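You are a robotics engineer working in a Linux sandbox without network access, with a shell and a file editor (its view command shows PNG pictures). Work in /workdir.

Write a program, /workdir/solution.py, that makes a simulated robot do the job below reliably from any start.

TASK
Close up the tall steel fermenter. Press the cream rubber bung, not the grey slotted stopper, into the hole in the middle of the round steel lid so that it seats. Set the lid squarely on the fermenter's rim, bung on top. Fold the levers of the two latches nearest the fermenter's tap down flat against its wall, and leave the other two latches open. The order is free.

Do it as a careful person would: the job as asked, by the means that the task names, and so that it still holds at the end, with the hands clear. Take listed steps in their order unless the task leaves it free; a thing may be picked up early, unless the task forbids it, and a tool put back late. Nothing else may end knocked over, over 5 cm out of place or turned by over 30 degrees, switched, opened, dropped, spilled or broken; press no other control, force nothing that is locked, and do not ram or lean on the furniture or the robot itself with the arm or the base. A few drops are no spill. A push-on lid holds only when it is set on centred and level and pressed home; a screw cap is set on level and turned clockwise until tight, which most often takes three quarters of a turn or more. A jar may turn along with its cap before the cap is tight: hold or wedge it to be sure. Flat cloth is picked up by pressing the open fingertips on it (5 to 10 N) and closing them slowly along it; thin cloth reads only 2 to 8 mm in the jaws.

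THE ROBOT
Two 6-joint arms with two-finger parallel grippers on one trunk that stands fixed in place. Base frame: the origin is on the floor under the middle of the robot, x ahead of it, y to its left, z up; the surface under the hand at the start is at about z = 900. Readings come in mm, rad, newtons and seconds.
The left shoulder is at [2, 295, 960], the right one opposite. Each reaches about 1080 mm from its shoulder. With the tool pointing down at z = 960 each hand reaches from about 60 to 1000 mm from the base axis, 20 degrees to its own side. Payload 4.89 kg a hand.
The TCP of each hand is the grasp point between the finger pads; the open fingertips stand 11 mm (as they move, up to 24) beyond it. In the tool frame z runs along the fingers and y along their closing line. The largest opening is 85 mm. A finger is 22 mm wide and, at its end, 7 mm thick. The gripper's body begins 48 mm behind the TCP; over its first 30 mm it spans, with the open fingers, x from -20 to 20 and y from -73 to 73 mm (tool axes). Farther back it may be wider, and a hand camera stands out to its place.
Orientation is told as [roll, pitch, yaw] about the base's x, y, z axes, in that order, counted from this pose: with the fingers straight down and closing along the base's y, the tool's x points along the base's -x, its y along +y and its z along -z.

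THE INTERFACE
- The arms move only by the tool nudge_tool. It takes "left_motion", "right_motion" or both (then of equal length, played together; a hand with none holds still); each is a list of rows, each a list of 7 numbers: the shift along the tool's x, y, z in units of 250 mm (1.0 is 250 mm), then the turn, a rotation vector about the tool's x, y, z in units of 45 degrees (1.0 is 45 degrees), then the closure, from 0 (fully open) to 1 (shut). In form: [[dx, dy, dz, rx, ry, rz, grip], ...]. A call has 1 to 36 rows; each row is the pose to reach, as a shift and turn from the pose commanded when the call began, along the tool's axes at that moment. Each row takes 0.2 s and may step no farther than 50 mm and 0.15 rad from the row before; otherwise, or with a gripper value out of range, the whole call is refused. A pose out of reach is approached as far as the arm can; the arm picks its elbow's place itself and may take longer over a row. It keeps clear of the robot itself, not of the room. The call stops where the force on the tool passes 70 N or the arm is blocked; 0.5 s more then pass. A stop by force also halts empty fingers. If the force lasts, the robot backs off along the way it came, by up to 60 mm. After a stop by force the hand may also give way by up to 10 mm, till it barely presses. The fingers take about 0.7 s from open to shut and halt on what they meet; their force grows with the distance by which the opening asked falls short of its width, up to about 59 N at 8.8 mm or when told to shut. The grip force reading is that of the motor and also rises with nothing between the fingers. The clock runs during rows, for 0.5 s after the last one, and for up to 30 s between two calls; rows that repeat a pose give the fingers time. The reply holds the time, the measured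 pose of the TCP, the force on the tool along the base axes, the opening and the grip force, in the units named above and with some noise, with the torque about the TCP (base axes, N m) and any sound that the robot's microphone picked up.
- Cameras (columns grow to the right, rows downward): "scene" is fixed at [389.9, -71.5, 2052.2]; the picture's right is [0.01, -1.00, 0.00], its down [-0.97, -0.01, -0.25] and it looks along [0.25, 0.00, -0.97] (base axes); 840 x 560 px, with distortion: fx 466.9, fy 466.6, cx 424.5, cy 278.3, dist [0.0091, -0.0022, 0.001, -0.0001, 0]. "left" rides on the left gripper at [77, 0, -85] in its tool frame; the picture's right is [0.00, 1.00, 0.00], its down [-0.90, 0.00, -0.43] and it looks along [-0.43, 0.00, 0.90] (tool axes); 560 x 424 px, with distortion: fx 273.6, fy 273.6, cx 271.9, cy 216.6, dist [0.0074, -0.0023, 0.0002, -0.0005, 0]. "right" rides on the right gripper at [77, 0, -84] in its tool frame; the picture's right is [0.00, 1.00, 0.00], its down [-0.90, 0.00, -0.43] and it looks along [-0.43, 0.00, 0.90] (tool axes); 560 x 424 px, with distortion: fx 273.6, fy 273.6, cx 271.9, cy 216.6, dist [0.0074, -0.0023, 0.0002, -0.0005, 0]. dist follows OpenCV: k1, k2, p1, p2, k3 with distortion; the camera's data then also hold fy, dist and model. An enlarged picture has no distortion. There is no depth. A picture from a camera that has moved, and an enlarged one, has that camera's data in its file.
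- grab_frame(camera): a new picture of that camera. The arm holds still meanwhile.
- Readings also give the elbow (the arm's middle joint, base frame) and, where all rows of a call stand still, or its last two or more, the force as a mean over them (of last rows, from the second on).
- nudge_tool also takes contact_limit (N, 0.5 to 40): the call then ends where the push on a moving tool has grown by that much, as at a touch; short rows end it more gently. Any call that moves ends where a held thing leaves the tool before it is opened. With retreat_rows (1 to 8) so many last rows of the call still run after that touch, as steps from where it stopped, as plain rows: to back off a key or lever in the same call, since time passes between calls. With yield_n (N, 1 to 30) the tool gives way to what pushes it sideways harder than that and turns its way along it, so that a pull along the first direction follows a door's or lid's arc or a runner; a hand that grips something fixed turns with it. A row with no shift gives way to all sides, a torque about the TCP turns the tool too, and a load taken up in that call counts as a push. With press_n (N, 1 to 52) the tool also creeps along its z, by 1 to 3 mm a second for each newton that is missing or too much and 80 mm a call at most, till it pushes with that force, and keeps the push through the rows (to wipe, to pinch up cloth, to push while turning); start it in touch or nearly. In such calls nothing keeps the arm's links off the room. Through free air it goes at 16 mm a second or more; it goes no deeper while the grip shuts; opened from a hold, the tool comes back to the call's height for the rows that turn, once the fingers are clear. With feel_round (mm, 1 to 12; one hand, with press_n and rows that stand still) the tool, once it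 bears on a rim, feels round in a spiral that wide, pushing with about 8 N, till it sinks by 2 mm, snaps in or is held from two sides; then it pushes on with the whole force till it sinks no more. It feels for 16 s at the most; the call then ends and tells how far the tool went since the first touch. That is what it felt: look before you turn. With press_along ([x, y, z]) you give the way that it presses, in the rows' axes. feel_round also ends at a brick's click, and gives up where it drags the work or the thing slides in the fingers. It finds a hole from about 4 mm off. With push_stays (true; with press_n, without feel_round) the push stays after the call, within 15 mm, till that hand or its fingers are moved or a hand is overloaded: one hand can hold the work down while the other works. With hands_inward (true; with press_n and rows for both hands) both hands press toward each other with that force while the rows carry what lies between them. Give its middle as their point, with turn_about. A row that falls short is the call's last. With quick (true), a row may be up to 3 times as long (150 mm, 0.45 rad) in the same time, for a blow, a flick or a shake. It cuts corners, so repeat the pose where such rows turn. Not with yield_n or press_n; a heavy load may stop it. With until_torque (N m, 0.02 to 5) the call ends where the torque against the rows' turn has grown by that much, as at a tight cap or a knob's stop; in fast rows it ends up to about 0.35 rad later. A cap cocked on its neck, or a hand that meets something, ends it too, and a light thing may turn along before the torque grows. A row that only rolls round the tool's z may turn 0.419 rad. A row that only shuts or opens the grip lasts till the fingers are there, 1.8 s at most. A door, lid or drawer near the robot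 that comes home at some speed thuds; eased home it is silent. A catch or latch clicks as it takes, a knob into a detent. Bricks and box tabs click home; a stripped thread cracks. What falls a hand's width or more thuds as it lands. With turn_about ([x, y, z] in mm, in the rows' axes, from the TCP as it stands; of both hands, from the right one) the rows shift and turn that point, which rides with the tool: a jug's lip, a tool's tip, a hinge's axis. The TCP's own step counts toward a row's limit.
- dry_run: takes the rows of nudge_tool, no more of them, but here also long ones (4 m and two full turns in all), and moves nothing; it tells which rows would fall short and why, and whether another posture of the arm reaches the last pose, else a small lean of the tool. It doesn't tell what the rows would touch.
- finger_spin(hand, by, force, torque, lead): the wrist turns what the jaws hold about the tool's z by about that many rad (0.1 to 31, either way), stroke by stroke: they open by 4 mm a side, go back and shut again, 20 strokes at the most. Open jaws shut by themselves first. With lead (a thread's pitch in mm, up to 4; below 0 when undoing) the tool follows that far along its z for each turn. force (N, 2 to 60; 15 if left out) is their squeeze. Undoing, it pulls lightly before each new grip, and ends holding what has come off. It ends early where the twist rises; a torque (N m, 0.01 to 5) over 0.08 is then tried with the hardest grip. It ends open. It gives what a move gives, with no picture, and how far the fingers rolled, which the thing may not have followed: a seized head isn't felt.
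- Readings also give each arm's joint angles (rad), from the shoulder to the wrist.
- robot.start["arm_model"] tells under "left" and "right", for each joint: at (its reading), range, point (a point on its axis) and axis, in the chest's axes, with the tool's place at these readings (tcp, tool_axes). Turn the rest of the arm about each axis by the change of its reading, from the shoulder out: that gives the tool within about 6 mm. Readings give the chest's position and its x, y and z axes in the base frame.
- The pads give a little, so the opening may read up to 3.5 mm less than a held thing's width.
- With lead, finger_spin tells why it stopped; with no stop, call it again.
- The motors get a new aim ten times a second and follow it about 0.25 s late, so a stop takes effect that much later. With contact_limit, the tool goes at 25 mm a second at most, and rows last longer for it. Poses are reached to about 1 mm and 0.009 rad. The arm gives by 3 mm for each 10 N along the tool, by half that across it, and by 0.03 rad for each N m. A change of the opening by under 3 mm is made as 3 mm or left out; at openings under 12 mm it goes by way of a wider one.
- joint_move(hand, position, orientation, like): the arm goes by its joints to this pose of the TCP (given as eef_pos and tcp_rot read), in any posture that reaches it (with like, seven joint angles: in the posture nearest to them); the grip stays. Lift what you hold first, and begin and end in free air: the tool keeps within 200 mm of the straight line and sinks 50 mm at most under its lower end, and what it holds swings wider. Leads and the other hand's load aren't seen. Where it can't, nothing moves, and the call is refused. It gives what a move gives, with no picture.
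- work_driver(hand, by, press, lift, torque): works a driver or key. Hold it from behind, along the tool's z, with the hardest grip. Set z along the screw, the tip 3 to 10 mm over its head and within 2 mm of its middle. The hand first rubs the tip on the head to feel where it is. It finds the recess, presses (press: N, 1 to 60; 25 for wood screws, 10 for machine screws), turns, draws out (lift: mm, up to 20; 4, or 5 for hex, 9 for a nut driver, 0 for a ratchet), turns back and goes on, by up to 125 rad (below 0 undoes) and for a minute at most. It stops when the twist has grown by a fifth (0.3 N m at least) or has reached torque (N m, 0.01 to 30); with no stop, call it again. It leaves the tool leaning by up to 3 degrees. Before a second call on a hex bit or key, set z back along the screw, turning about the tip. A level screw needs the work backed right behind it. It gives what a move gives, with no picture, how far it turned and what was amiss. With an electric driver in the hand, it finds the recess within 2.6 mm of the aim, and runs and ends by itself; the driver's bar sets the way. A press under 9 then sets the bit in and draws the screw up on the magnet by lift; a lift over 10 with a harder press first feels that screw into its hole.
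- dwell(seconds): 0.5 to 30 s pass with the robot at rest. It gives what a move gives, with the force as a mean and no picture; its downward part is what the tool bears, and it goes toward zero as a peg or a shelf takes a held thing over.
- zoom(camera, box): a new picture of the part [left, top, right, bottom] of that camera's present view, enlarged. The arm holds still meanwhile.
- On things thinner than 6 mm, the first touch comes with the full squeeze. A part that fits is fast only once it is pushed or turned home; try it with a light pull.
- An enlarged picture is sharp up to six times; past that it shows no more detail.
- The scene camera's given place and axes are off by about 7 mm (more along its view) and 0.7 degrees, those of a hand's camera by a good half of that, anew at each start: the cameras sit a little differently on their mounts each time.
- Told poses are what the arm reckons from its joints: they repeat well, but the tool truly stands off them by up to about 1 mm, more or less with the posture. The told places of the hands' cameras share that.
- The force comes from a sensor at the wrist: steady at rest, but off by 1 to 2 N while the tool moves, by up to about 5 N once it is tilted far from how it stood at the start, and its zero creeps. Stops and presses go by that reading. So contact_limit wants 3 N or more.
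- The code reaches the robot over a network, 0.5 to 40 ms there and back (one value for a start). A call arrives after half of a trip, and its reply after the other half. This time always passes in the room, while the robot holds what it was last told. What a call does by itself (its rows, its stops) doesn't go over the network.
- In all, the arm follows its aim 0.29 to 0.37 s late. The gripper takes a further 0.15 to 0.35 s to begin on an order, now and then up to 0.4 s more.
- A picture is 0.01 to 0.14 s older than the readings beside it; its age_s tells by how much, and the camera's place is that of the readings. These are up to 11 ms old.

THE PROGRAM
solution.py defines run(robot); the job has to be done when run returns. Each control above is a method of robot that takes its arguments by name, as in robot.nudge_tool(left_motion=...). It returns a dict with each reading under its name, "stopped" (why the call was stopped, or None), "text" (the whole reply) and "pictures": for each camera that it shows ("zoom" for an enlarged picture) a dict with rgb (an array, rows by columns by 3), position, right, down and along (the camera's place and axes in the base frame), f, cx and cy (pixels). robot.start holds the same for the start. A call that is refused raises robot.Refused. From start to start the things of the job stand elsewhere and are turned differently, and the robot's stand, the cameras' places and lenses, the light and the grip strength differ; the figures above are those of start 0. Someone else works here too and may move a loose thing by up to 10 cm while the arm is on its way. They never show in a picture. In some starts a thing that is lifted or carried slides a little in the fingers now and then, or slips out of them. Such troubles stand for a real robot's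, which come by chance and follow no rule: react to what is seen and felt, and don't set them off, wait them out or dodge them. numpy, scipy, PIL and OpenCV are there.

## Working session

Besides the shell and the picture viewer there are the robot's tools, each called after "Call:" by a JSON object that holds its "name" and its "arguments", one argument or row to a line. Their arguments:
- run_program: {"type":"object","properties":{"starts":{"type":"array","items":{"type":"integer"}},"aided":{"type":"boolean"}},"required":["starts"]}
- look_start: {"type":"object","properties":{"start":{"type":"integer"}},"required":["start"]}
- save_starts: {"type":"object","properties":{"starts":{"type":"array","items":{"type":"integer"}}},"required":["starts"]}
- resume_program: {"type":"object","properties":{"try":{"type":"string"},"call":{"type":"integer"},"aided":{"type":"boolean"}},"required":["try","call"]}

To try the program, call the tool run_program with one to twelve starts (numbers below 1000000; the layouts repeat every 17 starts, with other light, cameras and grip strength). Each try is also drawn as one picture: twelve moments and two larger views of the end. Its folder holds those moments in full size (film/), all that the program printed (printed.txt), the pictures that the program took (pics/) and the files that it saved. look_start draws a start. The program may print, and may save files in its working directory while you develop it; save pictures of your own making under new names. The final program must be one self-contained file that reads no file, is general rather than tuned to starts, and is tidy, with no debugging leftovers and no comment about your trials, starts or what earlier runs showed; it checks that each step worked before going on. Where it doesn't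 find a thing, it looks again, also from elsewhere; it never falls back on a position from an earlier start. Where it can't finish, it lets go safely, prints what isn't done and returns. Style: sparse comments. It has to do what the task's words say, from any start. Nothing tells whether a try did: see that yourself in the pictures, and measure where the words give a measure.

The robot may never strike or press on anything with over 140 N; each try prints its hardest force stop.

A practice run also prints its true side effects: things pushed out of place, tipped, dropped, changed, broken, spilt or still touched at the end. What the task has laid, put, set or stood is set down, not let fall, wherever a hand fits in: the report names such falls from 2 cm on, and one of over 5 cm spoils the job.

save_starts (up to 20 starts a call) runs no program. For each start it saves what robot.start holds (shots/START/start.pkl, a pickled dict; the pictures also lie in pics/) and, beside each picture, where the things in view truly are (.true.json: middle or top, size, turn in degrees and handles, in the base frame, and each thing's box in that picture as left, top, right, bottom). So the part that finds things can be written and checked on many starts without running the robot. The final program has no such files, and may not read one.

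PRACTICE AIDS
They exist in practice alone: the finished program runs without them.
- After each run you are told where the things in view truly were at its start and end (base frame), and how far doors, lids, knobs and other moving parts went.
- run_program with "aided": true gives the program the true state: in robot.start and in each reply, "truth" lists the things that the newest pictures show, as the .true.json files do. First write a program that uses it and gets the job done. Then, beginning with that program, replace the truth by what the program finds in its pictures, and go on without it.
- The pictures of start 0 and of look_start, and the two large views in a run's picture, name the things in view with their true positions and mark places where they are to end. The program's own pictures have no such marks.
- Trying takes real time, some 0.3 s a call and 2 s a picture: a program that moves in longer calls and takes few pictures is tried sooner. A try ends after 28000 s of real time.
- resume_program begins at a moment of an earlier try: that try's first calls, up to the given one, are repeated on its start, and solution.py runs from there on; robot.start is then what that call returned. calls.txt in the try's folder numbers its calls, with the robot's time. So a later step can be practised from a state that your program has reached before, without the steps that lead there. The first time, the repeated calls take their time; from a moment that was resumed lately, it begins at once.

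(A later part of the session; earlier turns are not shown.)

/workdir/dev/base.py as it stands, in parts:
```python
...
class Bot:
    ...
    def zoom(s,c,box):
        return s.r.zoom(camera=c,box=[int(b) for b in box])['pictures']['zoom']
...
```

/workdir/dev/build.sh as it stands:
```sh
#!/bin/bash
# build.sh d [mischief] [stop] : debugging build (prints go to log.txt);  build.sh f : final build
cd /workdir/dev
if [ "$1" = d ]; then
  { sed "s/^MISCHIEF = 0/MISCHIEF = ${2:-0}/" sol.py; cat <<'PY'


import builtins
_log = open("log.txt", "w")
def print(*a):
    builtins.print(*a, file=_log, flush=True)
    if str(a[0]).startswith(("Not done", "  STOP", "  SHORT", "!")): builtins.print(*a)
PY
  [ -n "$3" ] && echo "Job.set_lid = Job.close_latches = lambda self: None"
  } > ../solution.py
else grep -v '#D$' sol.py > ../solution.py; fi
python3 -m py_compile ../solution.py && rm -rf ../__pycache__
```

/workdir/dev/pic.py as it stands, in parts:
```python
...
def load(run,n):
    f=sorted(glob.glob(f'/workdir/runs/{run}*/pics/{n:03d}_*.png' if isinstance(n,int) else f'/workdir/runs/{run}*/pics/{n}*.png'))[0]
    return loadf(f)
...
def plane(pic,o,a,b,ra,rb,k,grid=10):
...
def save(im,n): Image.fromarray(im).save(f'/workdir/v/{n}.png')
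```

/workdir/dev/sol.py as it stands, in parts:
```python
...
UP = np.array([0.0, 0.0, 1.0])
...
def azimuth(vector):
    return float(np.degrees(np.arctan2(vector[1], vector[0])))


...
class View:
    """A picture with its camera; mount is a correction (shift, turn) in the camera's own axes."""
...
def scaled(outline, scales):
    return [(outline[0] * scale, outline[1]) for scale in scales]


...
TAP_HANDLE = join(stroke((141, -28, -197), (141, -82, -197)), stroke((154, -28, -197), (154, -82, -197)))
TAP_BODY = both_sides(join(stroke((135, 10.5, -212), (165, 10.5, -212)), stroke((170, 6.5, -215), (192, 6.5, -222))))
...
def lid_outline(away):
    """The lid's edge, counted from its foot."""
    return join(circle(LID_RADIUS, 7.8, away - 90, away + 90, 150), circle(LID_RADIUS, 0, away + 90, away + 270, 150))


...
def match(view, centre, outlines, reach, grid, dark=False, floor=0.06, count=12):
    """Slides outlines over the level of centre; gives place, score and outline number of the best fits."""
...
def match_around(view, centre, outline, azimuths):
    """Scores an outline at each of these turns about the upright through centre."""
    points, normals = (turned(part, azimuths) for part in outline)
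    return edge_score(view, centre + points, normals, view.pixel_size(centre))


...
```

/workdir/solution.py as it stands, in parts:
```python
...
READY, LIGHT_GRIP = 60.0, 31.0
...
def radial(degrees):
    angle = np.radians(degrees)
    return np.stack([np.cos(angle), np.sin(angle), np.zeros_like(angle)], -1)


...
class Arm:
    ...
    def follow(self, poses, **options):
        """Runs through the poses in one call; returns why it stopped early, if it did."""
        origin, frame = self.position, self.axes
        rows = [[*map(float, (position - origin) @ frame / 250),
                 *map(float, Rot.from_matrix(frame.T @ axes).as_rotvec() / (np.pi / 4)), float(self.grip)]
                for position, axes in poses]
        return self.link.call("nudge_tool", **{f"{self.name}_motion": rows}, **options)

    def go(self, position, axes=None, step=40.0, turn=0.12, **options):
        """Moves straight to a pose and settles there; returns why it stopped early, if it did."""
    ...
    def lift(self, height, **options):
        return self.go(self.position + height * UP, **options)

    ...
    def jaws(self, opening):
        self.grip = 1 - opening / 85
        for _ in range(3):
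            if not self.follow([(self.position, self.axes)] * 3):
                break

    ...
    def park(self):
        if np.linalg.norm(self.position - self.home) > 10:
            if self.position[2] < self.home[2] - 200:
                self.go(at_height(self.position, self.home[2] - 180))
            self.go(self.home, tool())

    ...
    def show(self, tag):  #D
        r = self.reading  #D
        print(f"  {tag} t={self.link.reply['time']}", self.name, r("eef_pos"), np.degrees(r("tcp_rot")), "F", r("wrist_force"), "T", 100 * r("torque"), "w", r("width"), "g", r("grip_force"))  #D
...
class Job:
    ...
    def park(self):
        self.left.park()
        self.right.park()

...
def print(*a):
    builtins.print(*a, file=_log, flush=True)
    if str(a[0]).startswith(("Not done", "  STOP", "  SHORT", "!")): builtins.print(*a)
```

Call:
{"name": "run_program", "arguments": {
  "starts": [205],
  "aided": true
}}

```text
start 205: the program ran to its end; ended at 198 s after 166 calls; force stops 0; side effects: none; picture: runs/024_start205/film.png
truly, at the start (base frame, mm): fermenter lid middle [421.0, -137.0, 915.0], turned 2.0 degrees; fermenter rim top [817.0, -63.0, 1217.0], turned -90.0 degrees; front right lid latch middle [729.0, -191.0, 1188.0], turned to 100.0 degrees (shut 0.0, open 100.0); front left lid latch middle [689.0, 25.0, 1188.0], turned to 100.0 degrees (shut 0.0, open 100.0); front left latch bail middle [681.0, 31.0, 1227.0], turned to -118.0 degrees (shut 0.0, open -118.0); front right latch bail middle [723.0, -199.0, 1227.0], turned to -118.0 degrees (shut 0.0, open -118.0); drilled bung middle [450.0, 130.0, 912.0], turned -90.0 degrees
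truly, at the end (base frame, mm): fermenter lid middle [818.0, -62.0, 1227.0], turned -31.0 degrees; fermenter rim top [817.0, -63.0, 1217.0], turned -90.0 degrees; front right lid latch middle [738.0, -177.0, 1164.0], turned to 0.0 degrees (shut 0.0, open 100.0); front left lid latch middle [703.0, 15.0, 1164.0], turned to 0.1 degrees (shut 0.0, open 100.0)
truly, parts that move: front right lid latch turns from 0 (shut) to 100 (open) degrees: 100 at the start, 0 to 100 on the way, 0 at the end; front left lid latch turns from 0 (shut) to 100 (open) degrees: 100 at the start, 0.1 to 100 on the way, 0.1 at the end; front left latch bail turns from 0 (shut) to -118 (open) degrees: -118 at the start, -118 to -0.1 on the way, -0.1 at the end; front right latch bail turns from 0 (shut) to -118 (open) degrees: -118 at the start, -118 to -0 on the way, -0 at the end; fermenter valve lever turns from 0 (shut) to 90 (open) degrees: 0 at the start, 0 to 0 on the way, 0 at the end; back left lid latch turns from 0 (shut) to 100 (open) degrees: 100 at the start, 99.7 to 100 on the way, 99.7 at the end; pump carton lid turns from 0 (shut) to 160 (open) degrees: -0 at the start, -0 to -0 on the way, -0 at the end; back right latch bail turns from 0 (shut) to -118 (open) degrees: -118 at the start, -118 to -117.6 on the way, -117.6 at the end
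```

```bash
cd /workdir/runs; grep -v -E '^     (hole|cream|rim|bung) ' 022_start205/log.txt | cut -c1-330
```

```text
grep: 022_start205/log.txt: No such file or directory
```

```bash
cd /workdir/runs; grep -v -E '^     (hole|cream|rim|bung) ' 024_start205/log.txt | cut -c1-330 | tail -42; cd 021_start205; sed -n '84,161p' calls.txt | tr '\n' ';'; ls pics | grep -E 'png' | tail -42 | tr '\n' ' '
```

```text
  held [-0.2 -1.4 12. ]
  inserted [ 421.3 -137.2  955.8] t=47.6 left [ 421.4 -137.4  956.2] [ 0.2  0.2 -0.1] F [-0.1  1.   0.8] T [-15.  -3.   1.] w 35.6 g 18.2
      TRUE 53.4 drilled bung [421.0, -137.0, 932.0] 0 [919.0, 944.0]
  touch [ 421.1 -138.4  967.8] t=59.7 left [ 421.2 -138.3  968. ] [-0.2 -0.2 -0.1] F [0.3 0.6 0.9] T [-6.  7.  2.] w 0.0 g 52.3
   63.2 heard: snap
  pressed t=63.2 left [ 421.2 -138.4  966.7] [-0.1 -0.3  0.4] F [-5.8  9.6 51.1] T [ 5. 40.  0.] w 0.0 g 54.9
  FITTINGS levers 0.54 54.25 tap 197.25 0.35 0.16
  RIM [ 805.2  -54.7 1217. ] 0.85 0.985 [ 812.4  -54.  1204.3] [234.2 144.2 324.2  54.2]
      TRUE 75.4 drilled bung [421.0, -137.0, 930.0] 0 [918.0, 943.0]
  MOUNT right 6 [-2.7  3.6 -2.7] [0.4 0.5 0.1] mark [ 421.  -136.7  942.6] res 0.99
  lid touch [ 415.6 -145.1  951.2] t=104.7 right [ 415.6 -145.2  951.6] [ -0.1 -50.1  58.3] F [ 2.1 -2.   3.3] T [-11.  33.  33.] w 60.3 g 0.3
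  lid gripped t=109.1 right [ 415.3 -144.4  955.9] [  0.6 -49.8  57.8] F [ 1.4 -1.6  2. ] T [-3. 28. 27.] w 35.6 g 60.8
  lid lifted 4.2 t=112.0 right [ 415.9 -144.8  970.6] [  0.5 -49.7  57.8] F [ 1.5 -1.8 -2.5] T [-7. 27. 25.] w 35.6 g 60.7
  lid up t=117.2 right [ 442.4 -133.3 1315.1] [ -0.2 -50.1  26.4] F [ 0.7 -2.6 -2.7] T [11. 26. 33.] w 35.6 g 60.9
      TRUE 117.2 fermenter lid [452.0, -129.0, 1274.0] 1 [1258.0, 1291.0]
      TRUE 117.2 drilled bung [451.0, -129.0, 1289.0] 1 [1277.0, 1302.0]
  OFFSET rim_outline [0. 0. 0.] [-0.1  0.   0. ] 0.83 2
      TRUE 117.2 fermenter lid [452.0, -129.0, 1274.0] 1 [1257.0, 1291.0]
  OFFSET lid_outline [-353.5  -75.3   42.7] [-14.1  13.7   0. ] 0.69 1
  lid over t=123.1 right [ 809.9  -72.8 1314.6] [  0.1 -50.3  24.7] F [ 0.5 -2.6 -2. ] T [ 7. 30. 32.] w 35.6 g 60.5
      TRUE 123.1 fermenter lid [819.0, -69.0, 1274.0] 1 [1256.0, 1291.0]
      TRUE 123.1 drilled bung [819.0, -69.0, 1289.0] 1 [1276.0, 1302.0]
  OFFSET lid_outline [ 0.1 -1.1 42.2] [ 2.  -5.6  0. ] 0.76 2
      TRUE 125.2 fermenter lid [817.0, -62.0, 1240.0] 1 [1222.0, 1257.0]
      TRUE 125.2 drilled bung [817.0, -62.0, 1255.0] 1 [1242.0, 1267.0]
  OFFSET lid_outline [-0.5 -0.4  7.9] [-0.3  0.3  0. ] 0.71 2
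  lid down [ 0.5  0.3 -4.9] t=128.9 right [ 808.4  -66.4 1267.5] [  0.4 -50.4  24.5] F [ 0.9 -3.2  0.1] T [22. 29. 39.] w 35.6 g 60.3
      TRUE 128.9 fermenter lid [817.0, -63.0, 1227.0] 0 [1211.0, 1242.0]
      TRUE 128.9 drilled bung [817.0, -62.0, 1242.0] 0 [1229.0, 1255.0]
  OFFSET lid_outline [ 0.5  0.3 -4.9] [-0.2  0.4  0. ] 0.69 1
      TRUE 136.9 fermenter lid [818.0, -62.0, 1227.0] 0 [1211.0, 1242.0]
  ALOFT (array([ 0.1, -0.1,  0. ]), array([-0.6, -0.1,  1. ]))
  OFFSET lid_outline [-0. -0. -6.] [0.9 0.4 0. ] 0.79 2
  OFFSET lid_outline [-0. -0. -6.] [0.9 0.5 0. ] 0.81 2
   160.0 heard: click
  FOLD 234.25 [(24, -0.5, 0.0), (10, -0.3, 0.5), (-10, -0.7, -0.1), (-30, -0.6, 0.3), (-42, -0.3, 0.2), (-52, 0.3, -0.1), (-58, 0.4, 0.1), (-63, 0.5, -0.3)]
  LEVER 0 True 0.72 0.31
  OFFSET lid_outline [-0. -0. -6.] [1.  0.5 0. ] 0.81 2
   190.2 heard: click
  FOLD 144.25 [(24, 0.4, 0.5), (10, 0.5, 0.3), (-10, -0.1, -0.4), (-30, 0.0, -0.2), (-42, 0.2, 0.0), (-52, 0.1, -0.2), (-58, 0.2, 0.1), (-63, 0.2, -0.3)]
  LEVER 1 True 0.8 0.1
  OFFSET lid_outline [-0. -0. -6.] [0.9 0.5 0. ] 0.79 2
84 95.3 s grab_frame;85 95.5 s zoom;86 96.8 s nudge_tool;87 100.1 s nudge_tool;88 102.9 s nudge_tool;89 104.6 s nudge_tool;90 105.9 s nudge_tool;91 106.9 s dwell;92 109.0 s nudge_tool;93 110.9 s nudge_tool;94 111.9 s dwell;95 113.2 s nudge_tool;96 117.1 s nudge_tool;97 117.1 s grab_frame;98 117.1 s zoom;99 117.3 s grab_frame;100 117.4 s zoom;101 118.9 s nudge_tool;102 123.0 s nudge_tool;103 123.0 s grab_frame;104 123.0 s zoom;105 125.1 s nudge_tool;106 125.1 s grab_frame;107 125.2 s zoom;108 126.7 s nudge_tool;109 128.7 s nudge_tool;110 128.7 s grab_frame;111 128.8 s zoom;112 130.9 s nudge_tool;113 132.4 s nudge_tool;114 136.7 s nudge_tool;115 136.7 s grab_frame;116 136.7 s zoom;117 136.8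 s grab_frame;118 136.8 s zoom;119 137.1 s grab_frame;120 137.1 s zoom;121 137.1 s grab_frame;122 137.1 s zoom;123 141.0 s nudge_tool;124 144.4 s nudge_tool;125 145.4 s dwell;126 147.3 s nudge_tool;127 149.2 s nudge_tool;128 151.3 s nudge_tool;129 153.4 s nudge_tool;130 155.1 s nudge_tool;131 156.8 s nudge_tool;132 158.3 s nudge_tool;133 159.8 s nudge_tool;134 161.1 s nudge_tool;135 163.4 s nudge_tool;136 165.1 s nudge_tool;137 168.4 s nudge_tool;138 168.4 s grab_frame;139 168.4 s zoom;140 168.5 s grab_frame;141 168.5 s zoom;142 168.5 s grab_frame;143 168.6 s zoom;144 172.6 s nudge_tool;145 176.0 s nudge_tool;146 177.0 s dwell;147 178.9 s nudge_tool;148 180.8 s nudge_tool;149 182.9 s nudge_tool;150 185.1 s nudge_tool;151 186.8 s nudge_tool;152 188.5 s nudge_tool;153 190.0 s nudge_tool;154 191.5 s nudge_tool;155 193.6 s nudge_tool;156 195.3 s nudge_tool;157 199.0 s nudge_tool;158 199.0 s grab_frame;159 199.0 s zoom;160 199.0 s grab_frame;161 199.1 s zoom;078_right.png 079_zoom.png 081_right.png 082_zoom.png 084_right.png 085_zoom.png 088_right.png 089_zoom.png 092_right.png 093_zoom.png 096_right.png 097_zoom.png 100_right.png 101_zoom.png 116_scene.png 117_zoom.png 118_scene.png 119_zoom.png 122_scene.png 123_zoom.png 125_scene.png 126_zoom.png 129_scene.png 130_zoom.png 135_scene.png 136_zoom.png 137_scene.png 138_zoom.png 139_scene.png 140_zoom.png 141_scene.png 142_zoom.png 161_scene.png 162_zoom.png 163_scene.png 164_zoom.png 165_scene.png 166_zoom.png 184_scene.png 185_zoom.png 186_scene.png 187_zoom.png 
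```

```bash
cd /workdir/dev; cat > t205.py <<'E'
import numpy as np, pic, sol, glob, cv2
from sol import *
rim=np.array([812.4,-54,1204.3])
ims=[]
for n in (117,130,136,138,142,162,166,185,187):
    p=pic.load('021_start205',n); v=View(p)
    c=rim-6*UP
    pl,sc,k=match(v,c,scaled(lid_outline(azimuth(c-v.origin)),np.arange(.99,1.011,.005)),35,.5)[0]
    t=np.arange(180,215,.25)
    e=max(((match_around(v,rim+dz*UP,TAP_HANDLE,t)*match_around(v,rim+dz*UP,TAP_BODY,t)) for dz in(-8,-4,0,4,8)),key=np.max)
    print(n,pl-c,round(sc,2),'tap',t[e.argmax()],e.max().round(2))
    if n in (130,136,162,185): ims.append(pic.plane(p,rim-30*UP,[0,-1,0],[1,0,0],(-200,200),(-280,170),1.6,0))
pic.save(np.hstack(ims[:2]),'a');pic.save(np.vstack([np.hstack(ims[:2]),np.hstack(ims[2:])]),'a')
E
python3 t205.py
```

```text
117 [10.4  1.8  0. ] 0.42 tap 198.0 0.21
130 [0.6 0.1 0. ] 0.7 tap 196.75 0.46
136 [ 1.3 -0.1  0. ] 0.81 tap 197.75 0.36
138 [ 1.1 -0.4  0. ] 0.8 tap 198.0 0.34
142 [ 1.2 -0.2  0. ] 0.81 tap 197.75 0.38
162 [ 1.3 -0.1  0. ] 0.81 tap 198.0 0.36
166 [ 1.3 -0.1  0. ] 0.81 tap 197.75 0.38
185 [ 1.3 -0.1  0. ] 0.8 tap 197.75 0.36
187 [ 1.1 -0.3  0. ] 0.79 tap 197.0 0.33
```

View /workdir/v/a.png

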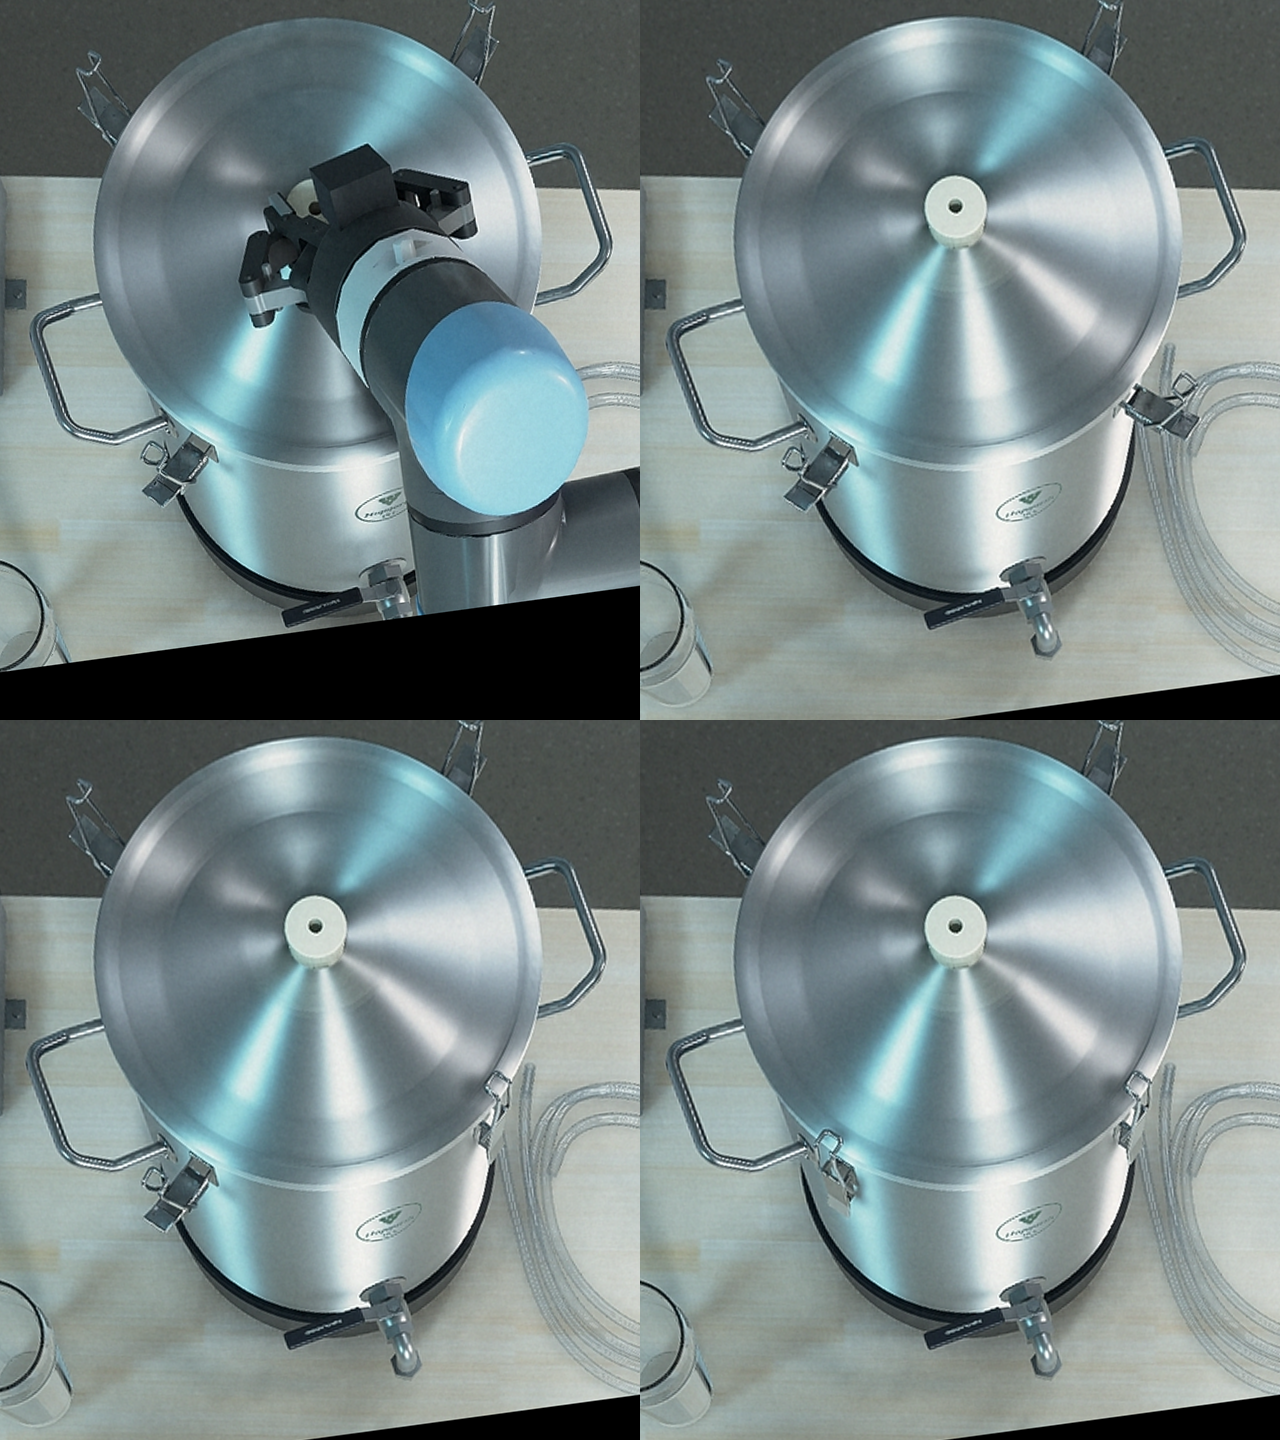

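```bash
cd /workdir/dev; ./build.sh d; cat >> ../solution.py <<'E'

def run(robot):
    job = Job(robot); arm = job.right; arm.grip = 1.0
    def look(tag):
        arm.show(tag)
        r = robot.grab_frame(camera="scene")
        for t in r.get("truth", []):
            if "lid" in t["name"] or "rim" in t["name"]: print("   ", {k: v for k, v in t.items() if k not in ("box", "size", "handles")})
    look("start")
    arm.jaws(READY); print(job.link.reply["text"]); look("open")
    arm.lift(45); look("lifted")
    job.park(); look("parked")
E
```

```text
(no output)
```

Call:
{"name": "resume_program", "arguments": {
  "try": "021_start205",
  "call": 111,
  "aided": true
}}

```text
start 205: the program ran to its end; ended at 137 s after 7 calls; force stops 0; side effects: none; picture: runs/025_start205/film.png
truly, at the start (base frame, mm): fermenter lid middle [421.0, -137.0, 915.0], turned 2.0 degrees; fermenter rim top [817.0, -63.0, 1217.0], turned -90.0 degrees; front right lid latch middle [729.0, -191.0, 1188.0], turned to 100.0 degrees (shut 0.0, open 100.0); front left lid latch middle [689.0, 25.0, 1188.0], turned to 100.0 degrees (shut 0.0, open 100.0); front left latch bail middle [681.0, 31.0, 1227.0], turned to -118.0 degrees (shut 0.0, open -118.0); front right latch bail middle [723.0, -199.0, 1227.0], turned to -118.0 degrees (shut 0.0, open -118.0); drilled bung middle [450.0, 130.0, 912.0], turned -90.0 degrees
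truly, at the end (base frame, mm): fermenter lid middle [818.0, -63.0, 1227.0], turned -34.0 degrees; fermenter rim top [816.0, -60.0, 1217.0], turned -88.0 degrees; front right lid latch middle [732.0, -190.0, 1188.0], turned to 99.9 degrees (shut 0.0, open 100.0); front left lid latch middle [686.0, 25.0, 1188.0], turned to 99.9 degrees (shut 0.0, open 100.0)
truly, parts that move: front right lid latch turns from 0 (shut) to 100 (open) degrees: 100 at the start, 99.9 to 100 on the way, 99.9 at the end; front left lid latch turns from 0 (shut) to 100 (open) degrees: 100 at the start, 99.9 to 100 on the way, 99.9 at the end; front left latch bail turns from 0 (shut) to -118 (open) degrees: -118 at the start, -118 to -117.9 on the way, -117.9 at the end; front right latch bail turns from 0 (shut) to -118 (open) degrees: -118 at the start, -118 to -118 on the way, -118 at the end; fermenter valve lever turns from 0 (shut) to 90 (open) degrees: 0 at the start, 0 to 0 on the way, 0 at the end; back left lid latch turns from 0 (shut) to 100 (open) degrees: 100 at the start, 99.4 to 100 on the way, 99.4 at the end; pump carton lid turns from 0 (shut) to 160 (open) degrees: -0 at the start, -0 to -0 on the way, -0 at the end; back right latch bail turns from 0 (shut) to -118 (open) degrees: -118 at the start, -118 to -117.5 on the way, -117.5 at the end
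```

```bash
cd /workdir/runs; d=$(ls -d *start205* | tail -1); echo $d; cut -c1-260 $d/log.txt
```

```text
025_start205
  start t=128.8 right [ 808.4  -66.9 1267.5] [ -0.2 -50.3  24.8] F [ 0.6 -3.  -0.5] T [19. 27. 38.] w 35.6 g 60.6
    {'name': 'fermenter lid', 'centre': [817.0, -63.0, 1227.0], 'yaw': -31.0, 'tilt': 0, 'foot_top_z': [1211.0, 1242.0]}
    {'name': 'front right lid latch', 'centre': [729.0, -191.0, 1188.0], 'moves': 'turns', 'axis': [-0.82, 0.57, 0.0], 'pivot': [739.0, -175.0, 1183.0], 'now': 100.0, 'shut_open': [0.0, 100.0]}
    {'name': 'front left lid latch', 'centre': [689.0, 25.0, 1188.0], 'moves': 'turns', 'axis': [0.57, 0.82, 0.0], 'pivot': [705.0, 15.0, 1183.0], 'now': 100.0, 'shut_open': [0.0, 100.0]}
    {'name': 'back right lid latch', 'centre': [945.0, -152.0, 1188.0], 'moves': 'turns', 'axis': [-0.57, -0.82, 0.0], 'pivot': [929.0, -141.0, 1183.0], 'now': 100.0, 'shut_open': [0.0, 100.0]}
    {'name': 'back left lid latch', 'centre': [905.0, 65.0, 1188.0], 'moves': 'turns', 'axis': [0.82, -0.57, 0.0], 'pivot': [895.0, 49.0, 1183.0], 'now': 100.0, 'shut_open': [0.0, 100.0]}
   130.7 heard: pop
time: 130.7
left_eef_pos: [301.9, 429.6, 1301.6]
left_tcp_rot: [0.002, -0.002, 0.002]
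left_wrist_force: [-0.3, 1.0, -0.2]
left_mean force: [-0.27, 0.97, -0.32]
left_torque: [-0.16, -0.03, -0.01]
left_width: 0.0
left_grip_force: 51.8
left_joint angles: [-0.627, -0.55, 0.0, 1.52, 0.972, 1.571, -0.625]
left_elbow: [-116.1, 284.0, 1322.0]
right_eef_pos: [808.4, -66.8, 1267.3]
right_tcp_rot: [-0.002, -0.876, 0.431]
right_wrist_force: [0.8, -2.5, 2.2]
right_mean force: [0.91, -2.83, 2.3]
right_torque: [0.07, 0.28, 0.32]
right_width: 60.8
right_grip_force: 0.0
right_joint angles: [0.234, 0.414, 0.0, 1.166, 2.447, 1.422, -0.126]
right_elbow: [225.1, -373.0, 1349.0]
right joints allow a turn about the tool's z of: [3.142, -2.793]
chest position: [0.0, -0.0, 959.9]
chest axes: [[1.0, 0.0, 0.0], [0.0, 1.0, 0.0], [0.0, 0.0, 1.0]]
heard: pop
  open t=130.7 right [ 808.4  -66.8 1267.3] [ -0.1 -50.2  24.7] F [ 0.8 -2.5  2.2] T [ 7. 28. 32.] w 60.8 g 0.0
    {'name': 'fermenter lid', 'centre': [818.0, -63.0, 1227.0], 'yaw': -34.0, 'tilt': 0, 'foot_top_z': [1211.0, 1242.0]}
    {'name': 'front right lid latch', 'centre': [732.0, -190.0, 1188.0], 'moves': 'turns', 'axis': [-0.84, 0.55, 0.0], 'pivot': [742.0, -175.0, 1183.0], 'now': 99.9, 'shut_open': [0.0, 100.0]}
    {'name': 'front left lid latch', 'centre': [686.0, 25.0, 1188.0], 'moves': 'turns', 'axis': [0.55, 0.84, 0.0], 'pivot': [702.0, 14.0, 1183.0], 'now': 99.9, 'shut_open': [0.0, 100.0]}
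    {'name': 'back right lid latch', 'centre': [947.0, -145.0, 1188.0], 'moves': 'turns', 'axis': [-0.55, -0.84, 0.0], 'pivot': [931.0, -135.0, 1183.0], 'now': 99.6, 'shut_open': [0.0, 100.0]}
    {'name': 'back left lid latch', 'centre': [901.0, 70.0, 1188.0], 'moves': 'turns', 'axis': [0.84, -0.55, 0.0], 'pivot': [891.0, 54.0, 1183.0], 'now': 99.4, 'shut_open': [0.0, 100.0]}
  lifted t=132.2 right [ 808.9  -66.6 1312.5] [ -0.1 -50.2  24.6] F [ 0.9 -2.2  1.4] T [10. 21. 28.] w 60.8 g 0.0
    {'name': 'fermenter lid', 'centre': [818.0, -63.0, 1227.0], 'yaw': -34.0, 'tilt': 0, 'foot_top_z': [1211.0, 1242.0]}
    {'name': 'front right lid latch', 'centre': [732.0, -190.0, 1188.0], 'moves': 'turns', 'axis': [-0.84, 0.55, 0.0], 'pivot': [742.0, -175.0, 1183.0], 'now': 99.9, 'shut_open': [0.0, 100.0]}
    {'name': 'front left lid latch', 'centre': [686.0, 25.0, 1188.0], 'moves': 'turns', 'axis': [0.55, 0.84, 0.0], 'pivot': [702.0, 14.0, 1183.0], 'now': 99.9, 'shut_open': [0.0, 100.0]}
    {'name': 'back right lid latch', 'centre': [947.0, -145.0, 1188.0], 'moves': 'turns', 'axis': [-0.55, -0.84, 0.0], 'pivot': [931.0, -135.0, 1183.0], 'now': 99.6, 'shut_open': [0.0, 100.0]}
    {'name': 'back left lid latch', 'centre': [901.0, 70.0, 1188.0], 'moves': 'turns', 'axis': [0.84, -0.55, 0.0], 'pivot': [891.0, 54.0, 1183.0], 'now': 99.4, 'shut_open': [0.0, 100.0]}
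  parked t=136.6 right [ 301.6 -431.4 1300.8] [0.  0.2 0.4] F [-0.2  0.3  0.3] T [-2. -3.  0.] w 60.8 g 0.1
    {'name': 'fermenter lid', 'centre': [818.0, -63.0, 1227.0], 'yaw': -34.0, 'tilt': 0, 'foot_top_z': [1211.0, 1242.0]}
    {'name': 'fermenter rim', 'top': [816.0, -60.0, 1217.0], 'yaw': -88.0}
    {'name': 'front right lid latch', 'centre': [732.0, -190.0, 1188.0], 'moves': 'turns', 'axis': [-0.84, 0.55, 0.0], 'pivot': [742.0, -175.0, 1183.0], 'now': 99.9, 'shut_open': [0.0, 100.0]}
    {'name': 'front left lid latch', 'centre': [686.0, 25.0, 1188.0], 'moves': 'turns', 'axis': [0.55, 0.84, 0.0], 'pivot': [702.0, 14.0, 1183.0], 'now': 99.9, 'shut_open': [0.0, 100.0]}
```

```bash
cd /workdir/runs; grep -h -o 'heard: .*' */log.txt */printed.txt | sort | uniq -c; grep -B4 -A3 'heard: pop' */log.txt */printed.txt | grep -v -E '^025|     (hole|cream|rim|bung) ' | cut -c1-240 | head -80
```

```text
     41 heard: click
      1 heard: click']
      2 heard: pop
     32 heard: snap
      1 heard: snap']
      8 heard: thud
--
```

```bash
cd /workdir/dev; ./build.sh d; cat >> ../solution.py <<'E'

def run(robot):
    job = Job(robot); arm = job.right; arm.grip = 1.0
    def look(tag):
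        arm.show(tag)
        r = robot.grab_frame(camera="right")
        for t in r.get("truth", []):
            if "bung" in t["name"] or t["name"] == "fermenter lid" or "rim" in t["name"] or "back left lid" in t["name"]: print("   ", {k: v for k, v in t.items() if k not in ("box", "size", "handles")})
    look("start")
    arm.grip = 1 - READY / 85
    arm.follow([(arm.position, arm.axes)] * 3); look("open")
    arm.lift(45); look("lifted")
    arm.go(arm.position - 60 * radial(25)); look("back")
    robot.zoom(camera="right", box=[180, 150, 380, 350])
E
```

```text
(no output)
```

Call:
{"name": "resume_program", "arguments": {
  "try": "021_start205",
  "call": 111,
  "aided": true
}}

```text
start 205: the program ran to its end; ended at 134 s after 8 calls; force stops 0; side effects: none; picture: runs/026_start205/film.png
truly, at the start (base frame, mm): fermenter lid middle [421.0, -137.0, 915.0], turned 2.0 degrees; fermenter rim top [817.0, -63.0, 1217.0], turned -90.0 degrees; front right lid latch middle [729.0, -191.0, 1188.0], turned to 100.0 degrees (shut 0.0, open 100.0); front left lid latch middle [689.0, 25.0, 1188.0], turned to 100.0 degrees (shut 0.0, open 100.0); front left latch bail middle [681.0, 31.0, 1227.0], turned to -118.0 degrees (shut 0.0, open -118.0); front right latch bail middle [723.0, -199.0, 1227.0], turned to -118.0 degrees (shut 0.0, open -118.0); drilled bung middle [450.0, 130.0, 912.0], turned -90.0 degrees
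truly, at the end (base frame, mm): fermenter lid middle [818.0, -63.0, 1227.0], turned -34.0 degrees; fermenter rim top [816.0, -60.0, 1217.0], turned -88.0 degrees; front left lid latch middle [686.0, 25.0, 1188.0], turned to 99.9 degrees (shut 0.0, open 100.0); drilled bung middle [818.0, -63.0, 1243.0], turned -127.0 degrees; front left latch bail middle [678.0, 30.0, 1227.0], turned to -117.9 degrees (shut 0.0, open -118.0); back right latch bail middle [955.0, -150.0, 1227.0], turned to -117.5 degrees (shut 0.0, open -118.0); back right lid latch middle [947.0, -145.0, 1188.0], turned to 99.6 degrees (shut 0.0, open 100.0); back left latch bail middle [907.0, 78.0, 1227.0], turned to -117.3 degrees (shut 0.0, open -118.0); back left lid latch middle [901.0, 70.0, 1188.0], turned to 99.4 degrees (shut 0.0, open 100.0); fermenter valve lever middle [662.0, -70.0, 1019.0], turned to 0.0 degrees (shut 0.0, open 90.0); fermenter middle [788.0, -71.0, 1058.0], turned -69.0 degrees
truly, parts that move: front right lid latch turns from 0 (shut) to 100 (open) degrees: 100 at the start, 100 to 100 on the way, 100 at the end; front left lid latch turns from 0 (shut) to 100 (open) degrees: 100 at the start, 99.9 to 100 on the way, 99.9 at the end; front left latch bail turns from 0 (shut) to -118 (open) degrees: -118 at the start, -118 to -117.9 on the way, -117.9 at the end; front right latch bail turns from 0 (shut) to -118 (open) degrees: -118 at the start, -118 to -118 on the way, -118 at the end; back right latch bail turns from 0 (shut) to -118 (open) degrees: -118 at the start, -118 to -117.5 on the way, -117.5 at the end; back left latch bail turns from 0 (shut) to -118 (open) degrees: -118 at the start, -118 to -117.3 on the way, -117.3 at the end; back right lid latch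 turns from 0 (shut) to 100 (open) degrees: 100 at the start, 99.6 to 100 on the way, 99.6 at the end; back left lid latch turns from 0 (shut) to 100 (open) degrees: 100 at the start, 99.4 to 100 on the way, 99.4 at the end
```

```bash
cd /workdir/runs; d=$(ls -d *start205* | tail -1); echo $d; cut -c1-260 $d/log.txt; ls $d/pics
```

```text
026_start205
  start t=128.8 right [ 808.4  -66.9 1267.5] [ -0.2 -50.3  24.8] F [ 0.6 -3.  -0.5] T [19. 27. 38.] w 35.6 g 60.6
    {'name': 'fermenter lid', 'centre': [817.0, -63.0, 1227.0], 'yaw': -31.0, 'tilt': 0, 'foot_top_z': [1211.0, 1242.0]}
    {'name': 'drilled bung', 'centre': [817.0, -63.0, 1242.0], 'yaw': -123.0, 'tilt': 0, 'foot_top_z': [1229.0, 1255.0]}
    {'name': 'back left lid latch', 'centre': [905.0, 65.0, 1188.0], 'moves': 'turns', 'axis': [0.82, -0.57, 0.0], 'pivot': [895.0, 49.0, 1183.0], 'now': 100.0, 'shut_open': [0.0, 100.0]}
   130.7 heard: pop
  open t=130.7 right [ 808.4  -66.8 1267.3] [ -0.1 -50.2  24.7] F [ 0.8 -2.4  2.2] T [ 8. 29. 32.] w 60.8 g 0.0
    {'name': 'fermenter lid', 'centre': [818.0, -63.0, 1227.0], 'yaw': -34.0, 'tilt': 0, 'foot_top_z': [1211.0, 1242.0]}
    {'name': 'drilled bung', 'centre': [818.0, -63.0, 1243.0], 'yaw': -127.0, 'tilt': 0, 'foot_top_z': [1231.0, 1256.0]}
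    {'name': 'back left lid latch', 'centre': [901.0, 70.0, 1188.0], 'moves': 'turns', 'axis': [0.84, -0.55, 0.0], 'pivot': [891.0, 54.0, 1183.0], 'now': 99.4, 'shut_open': [0.0, 100.0]}
  lifted t=132.2 right [ 808.8  -66.5 1312.5] [ -0.1 -50.2  24.6] F [ 1.2 -2.2  1.4] T [ 9. 22. 31.] w 60.8 g 0.0
    {'name': 'fermenter lid', 'centre': [818.0, -63.0, 1227.0], 'yaw': -34.0, 'tilt': 0, 'foot_top_z': [1211.0, 1242.0]}
    {'name': 'fermenter rim', 'top': [816.0, -60.0, 1217.0], 'yaw': -88.0}
    {'name': 'drilled bung', 'centre': [818.0, -63.0, 1243.0], 'yaw': -127.0, 'tilt': 0, 'foot_top_z': [1231.0, 1256.0]}
    {'name': 'back left lid latch', 'centre': [901.0, 70.0, 1188.0], 'moves': 'turns', 'axis': [0.84, -0.55, 0.0], 'pivot': [891.0, 54.0, 1183.0], 'now': 99.4, 'shut_open': [0.0, 100.0]}
  back t=133.7 right [ 755.2  -92.6 1312.9] [  0.1 -50.   24.6] F [ 1.  -2.5  2.1] T [ 8. 29. 32.] w 60.8 g 0.0
    {'name': 'fermenter lid', 'centre': [818.0, -63.0, 1227.0], 'yaw': -34.0, 'tilt': 0, 'foot_top_z': [1211.0, 1242.0]}
    {'name': 'drilled bung', 'centre': [818.0, -63.0, 1243.0], 'yaw': -127.0, 'tilt': 0, 'foot_top_z': [1231.0, 1256.0]}
    {'name': 'back left lid latch', 'centre': [901.0, 70.0, 1188.0], 'moves': 'turns', 'axis': [0.84, -0.55, 0.0], 'pivot': [891.0, 54.0, 1183.0], 'now': 99.4, 'shut_open': [0.0, 100.0]}
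133_zoom.json
133_zoom.png
134_right.json
134_right.png
136_right.json
136_right.png
138_right.json
138_right.png
140_right.json
140_right.png
141_zoom.json
141_zoom.png
```

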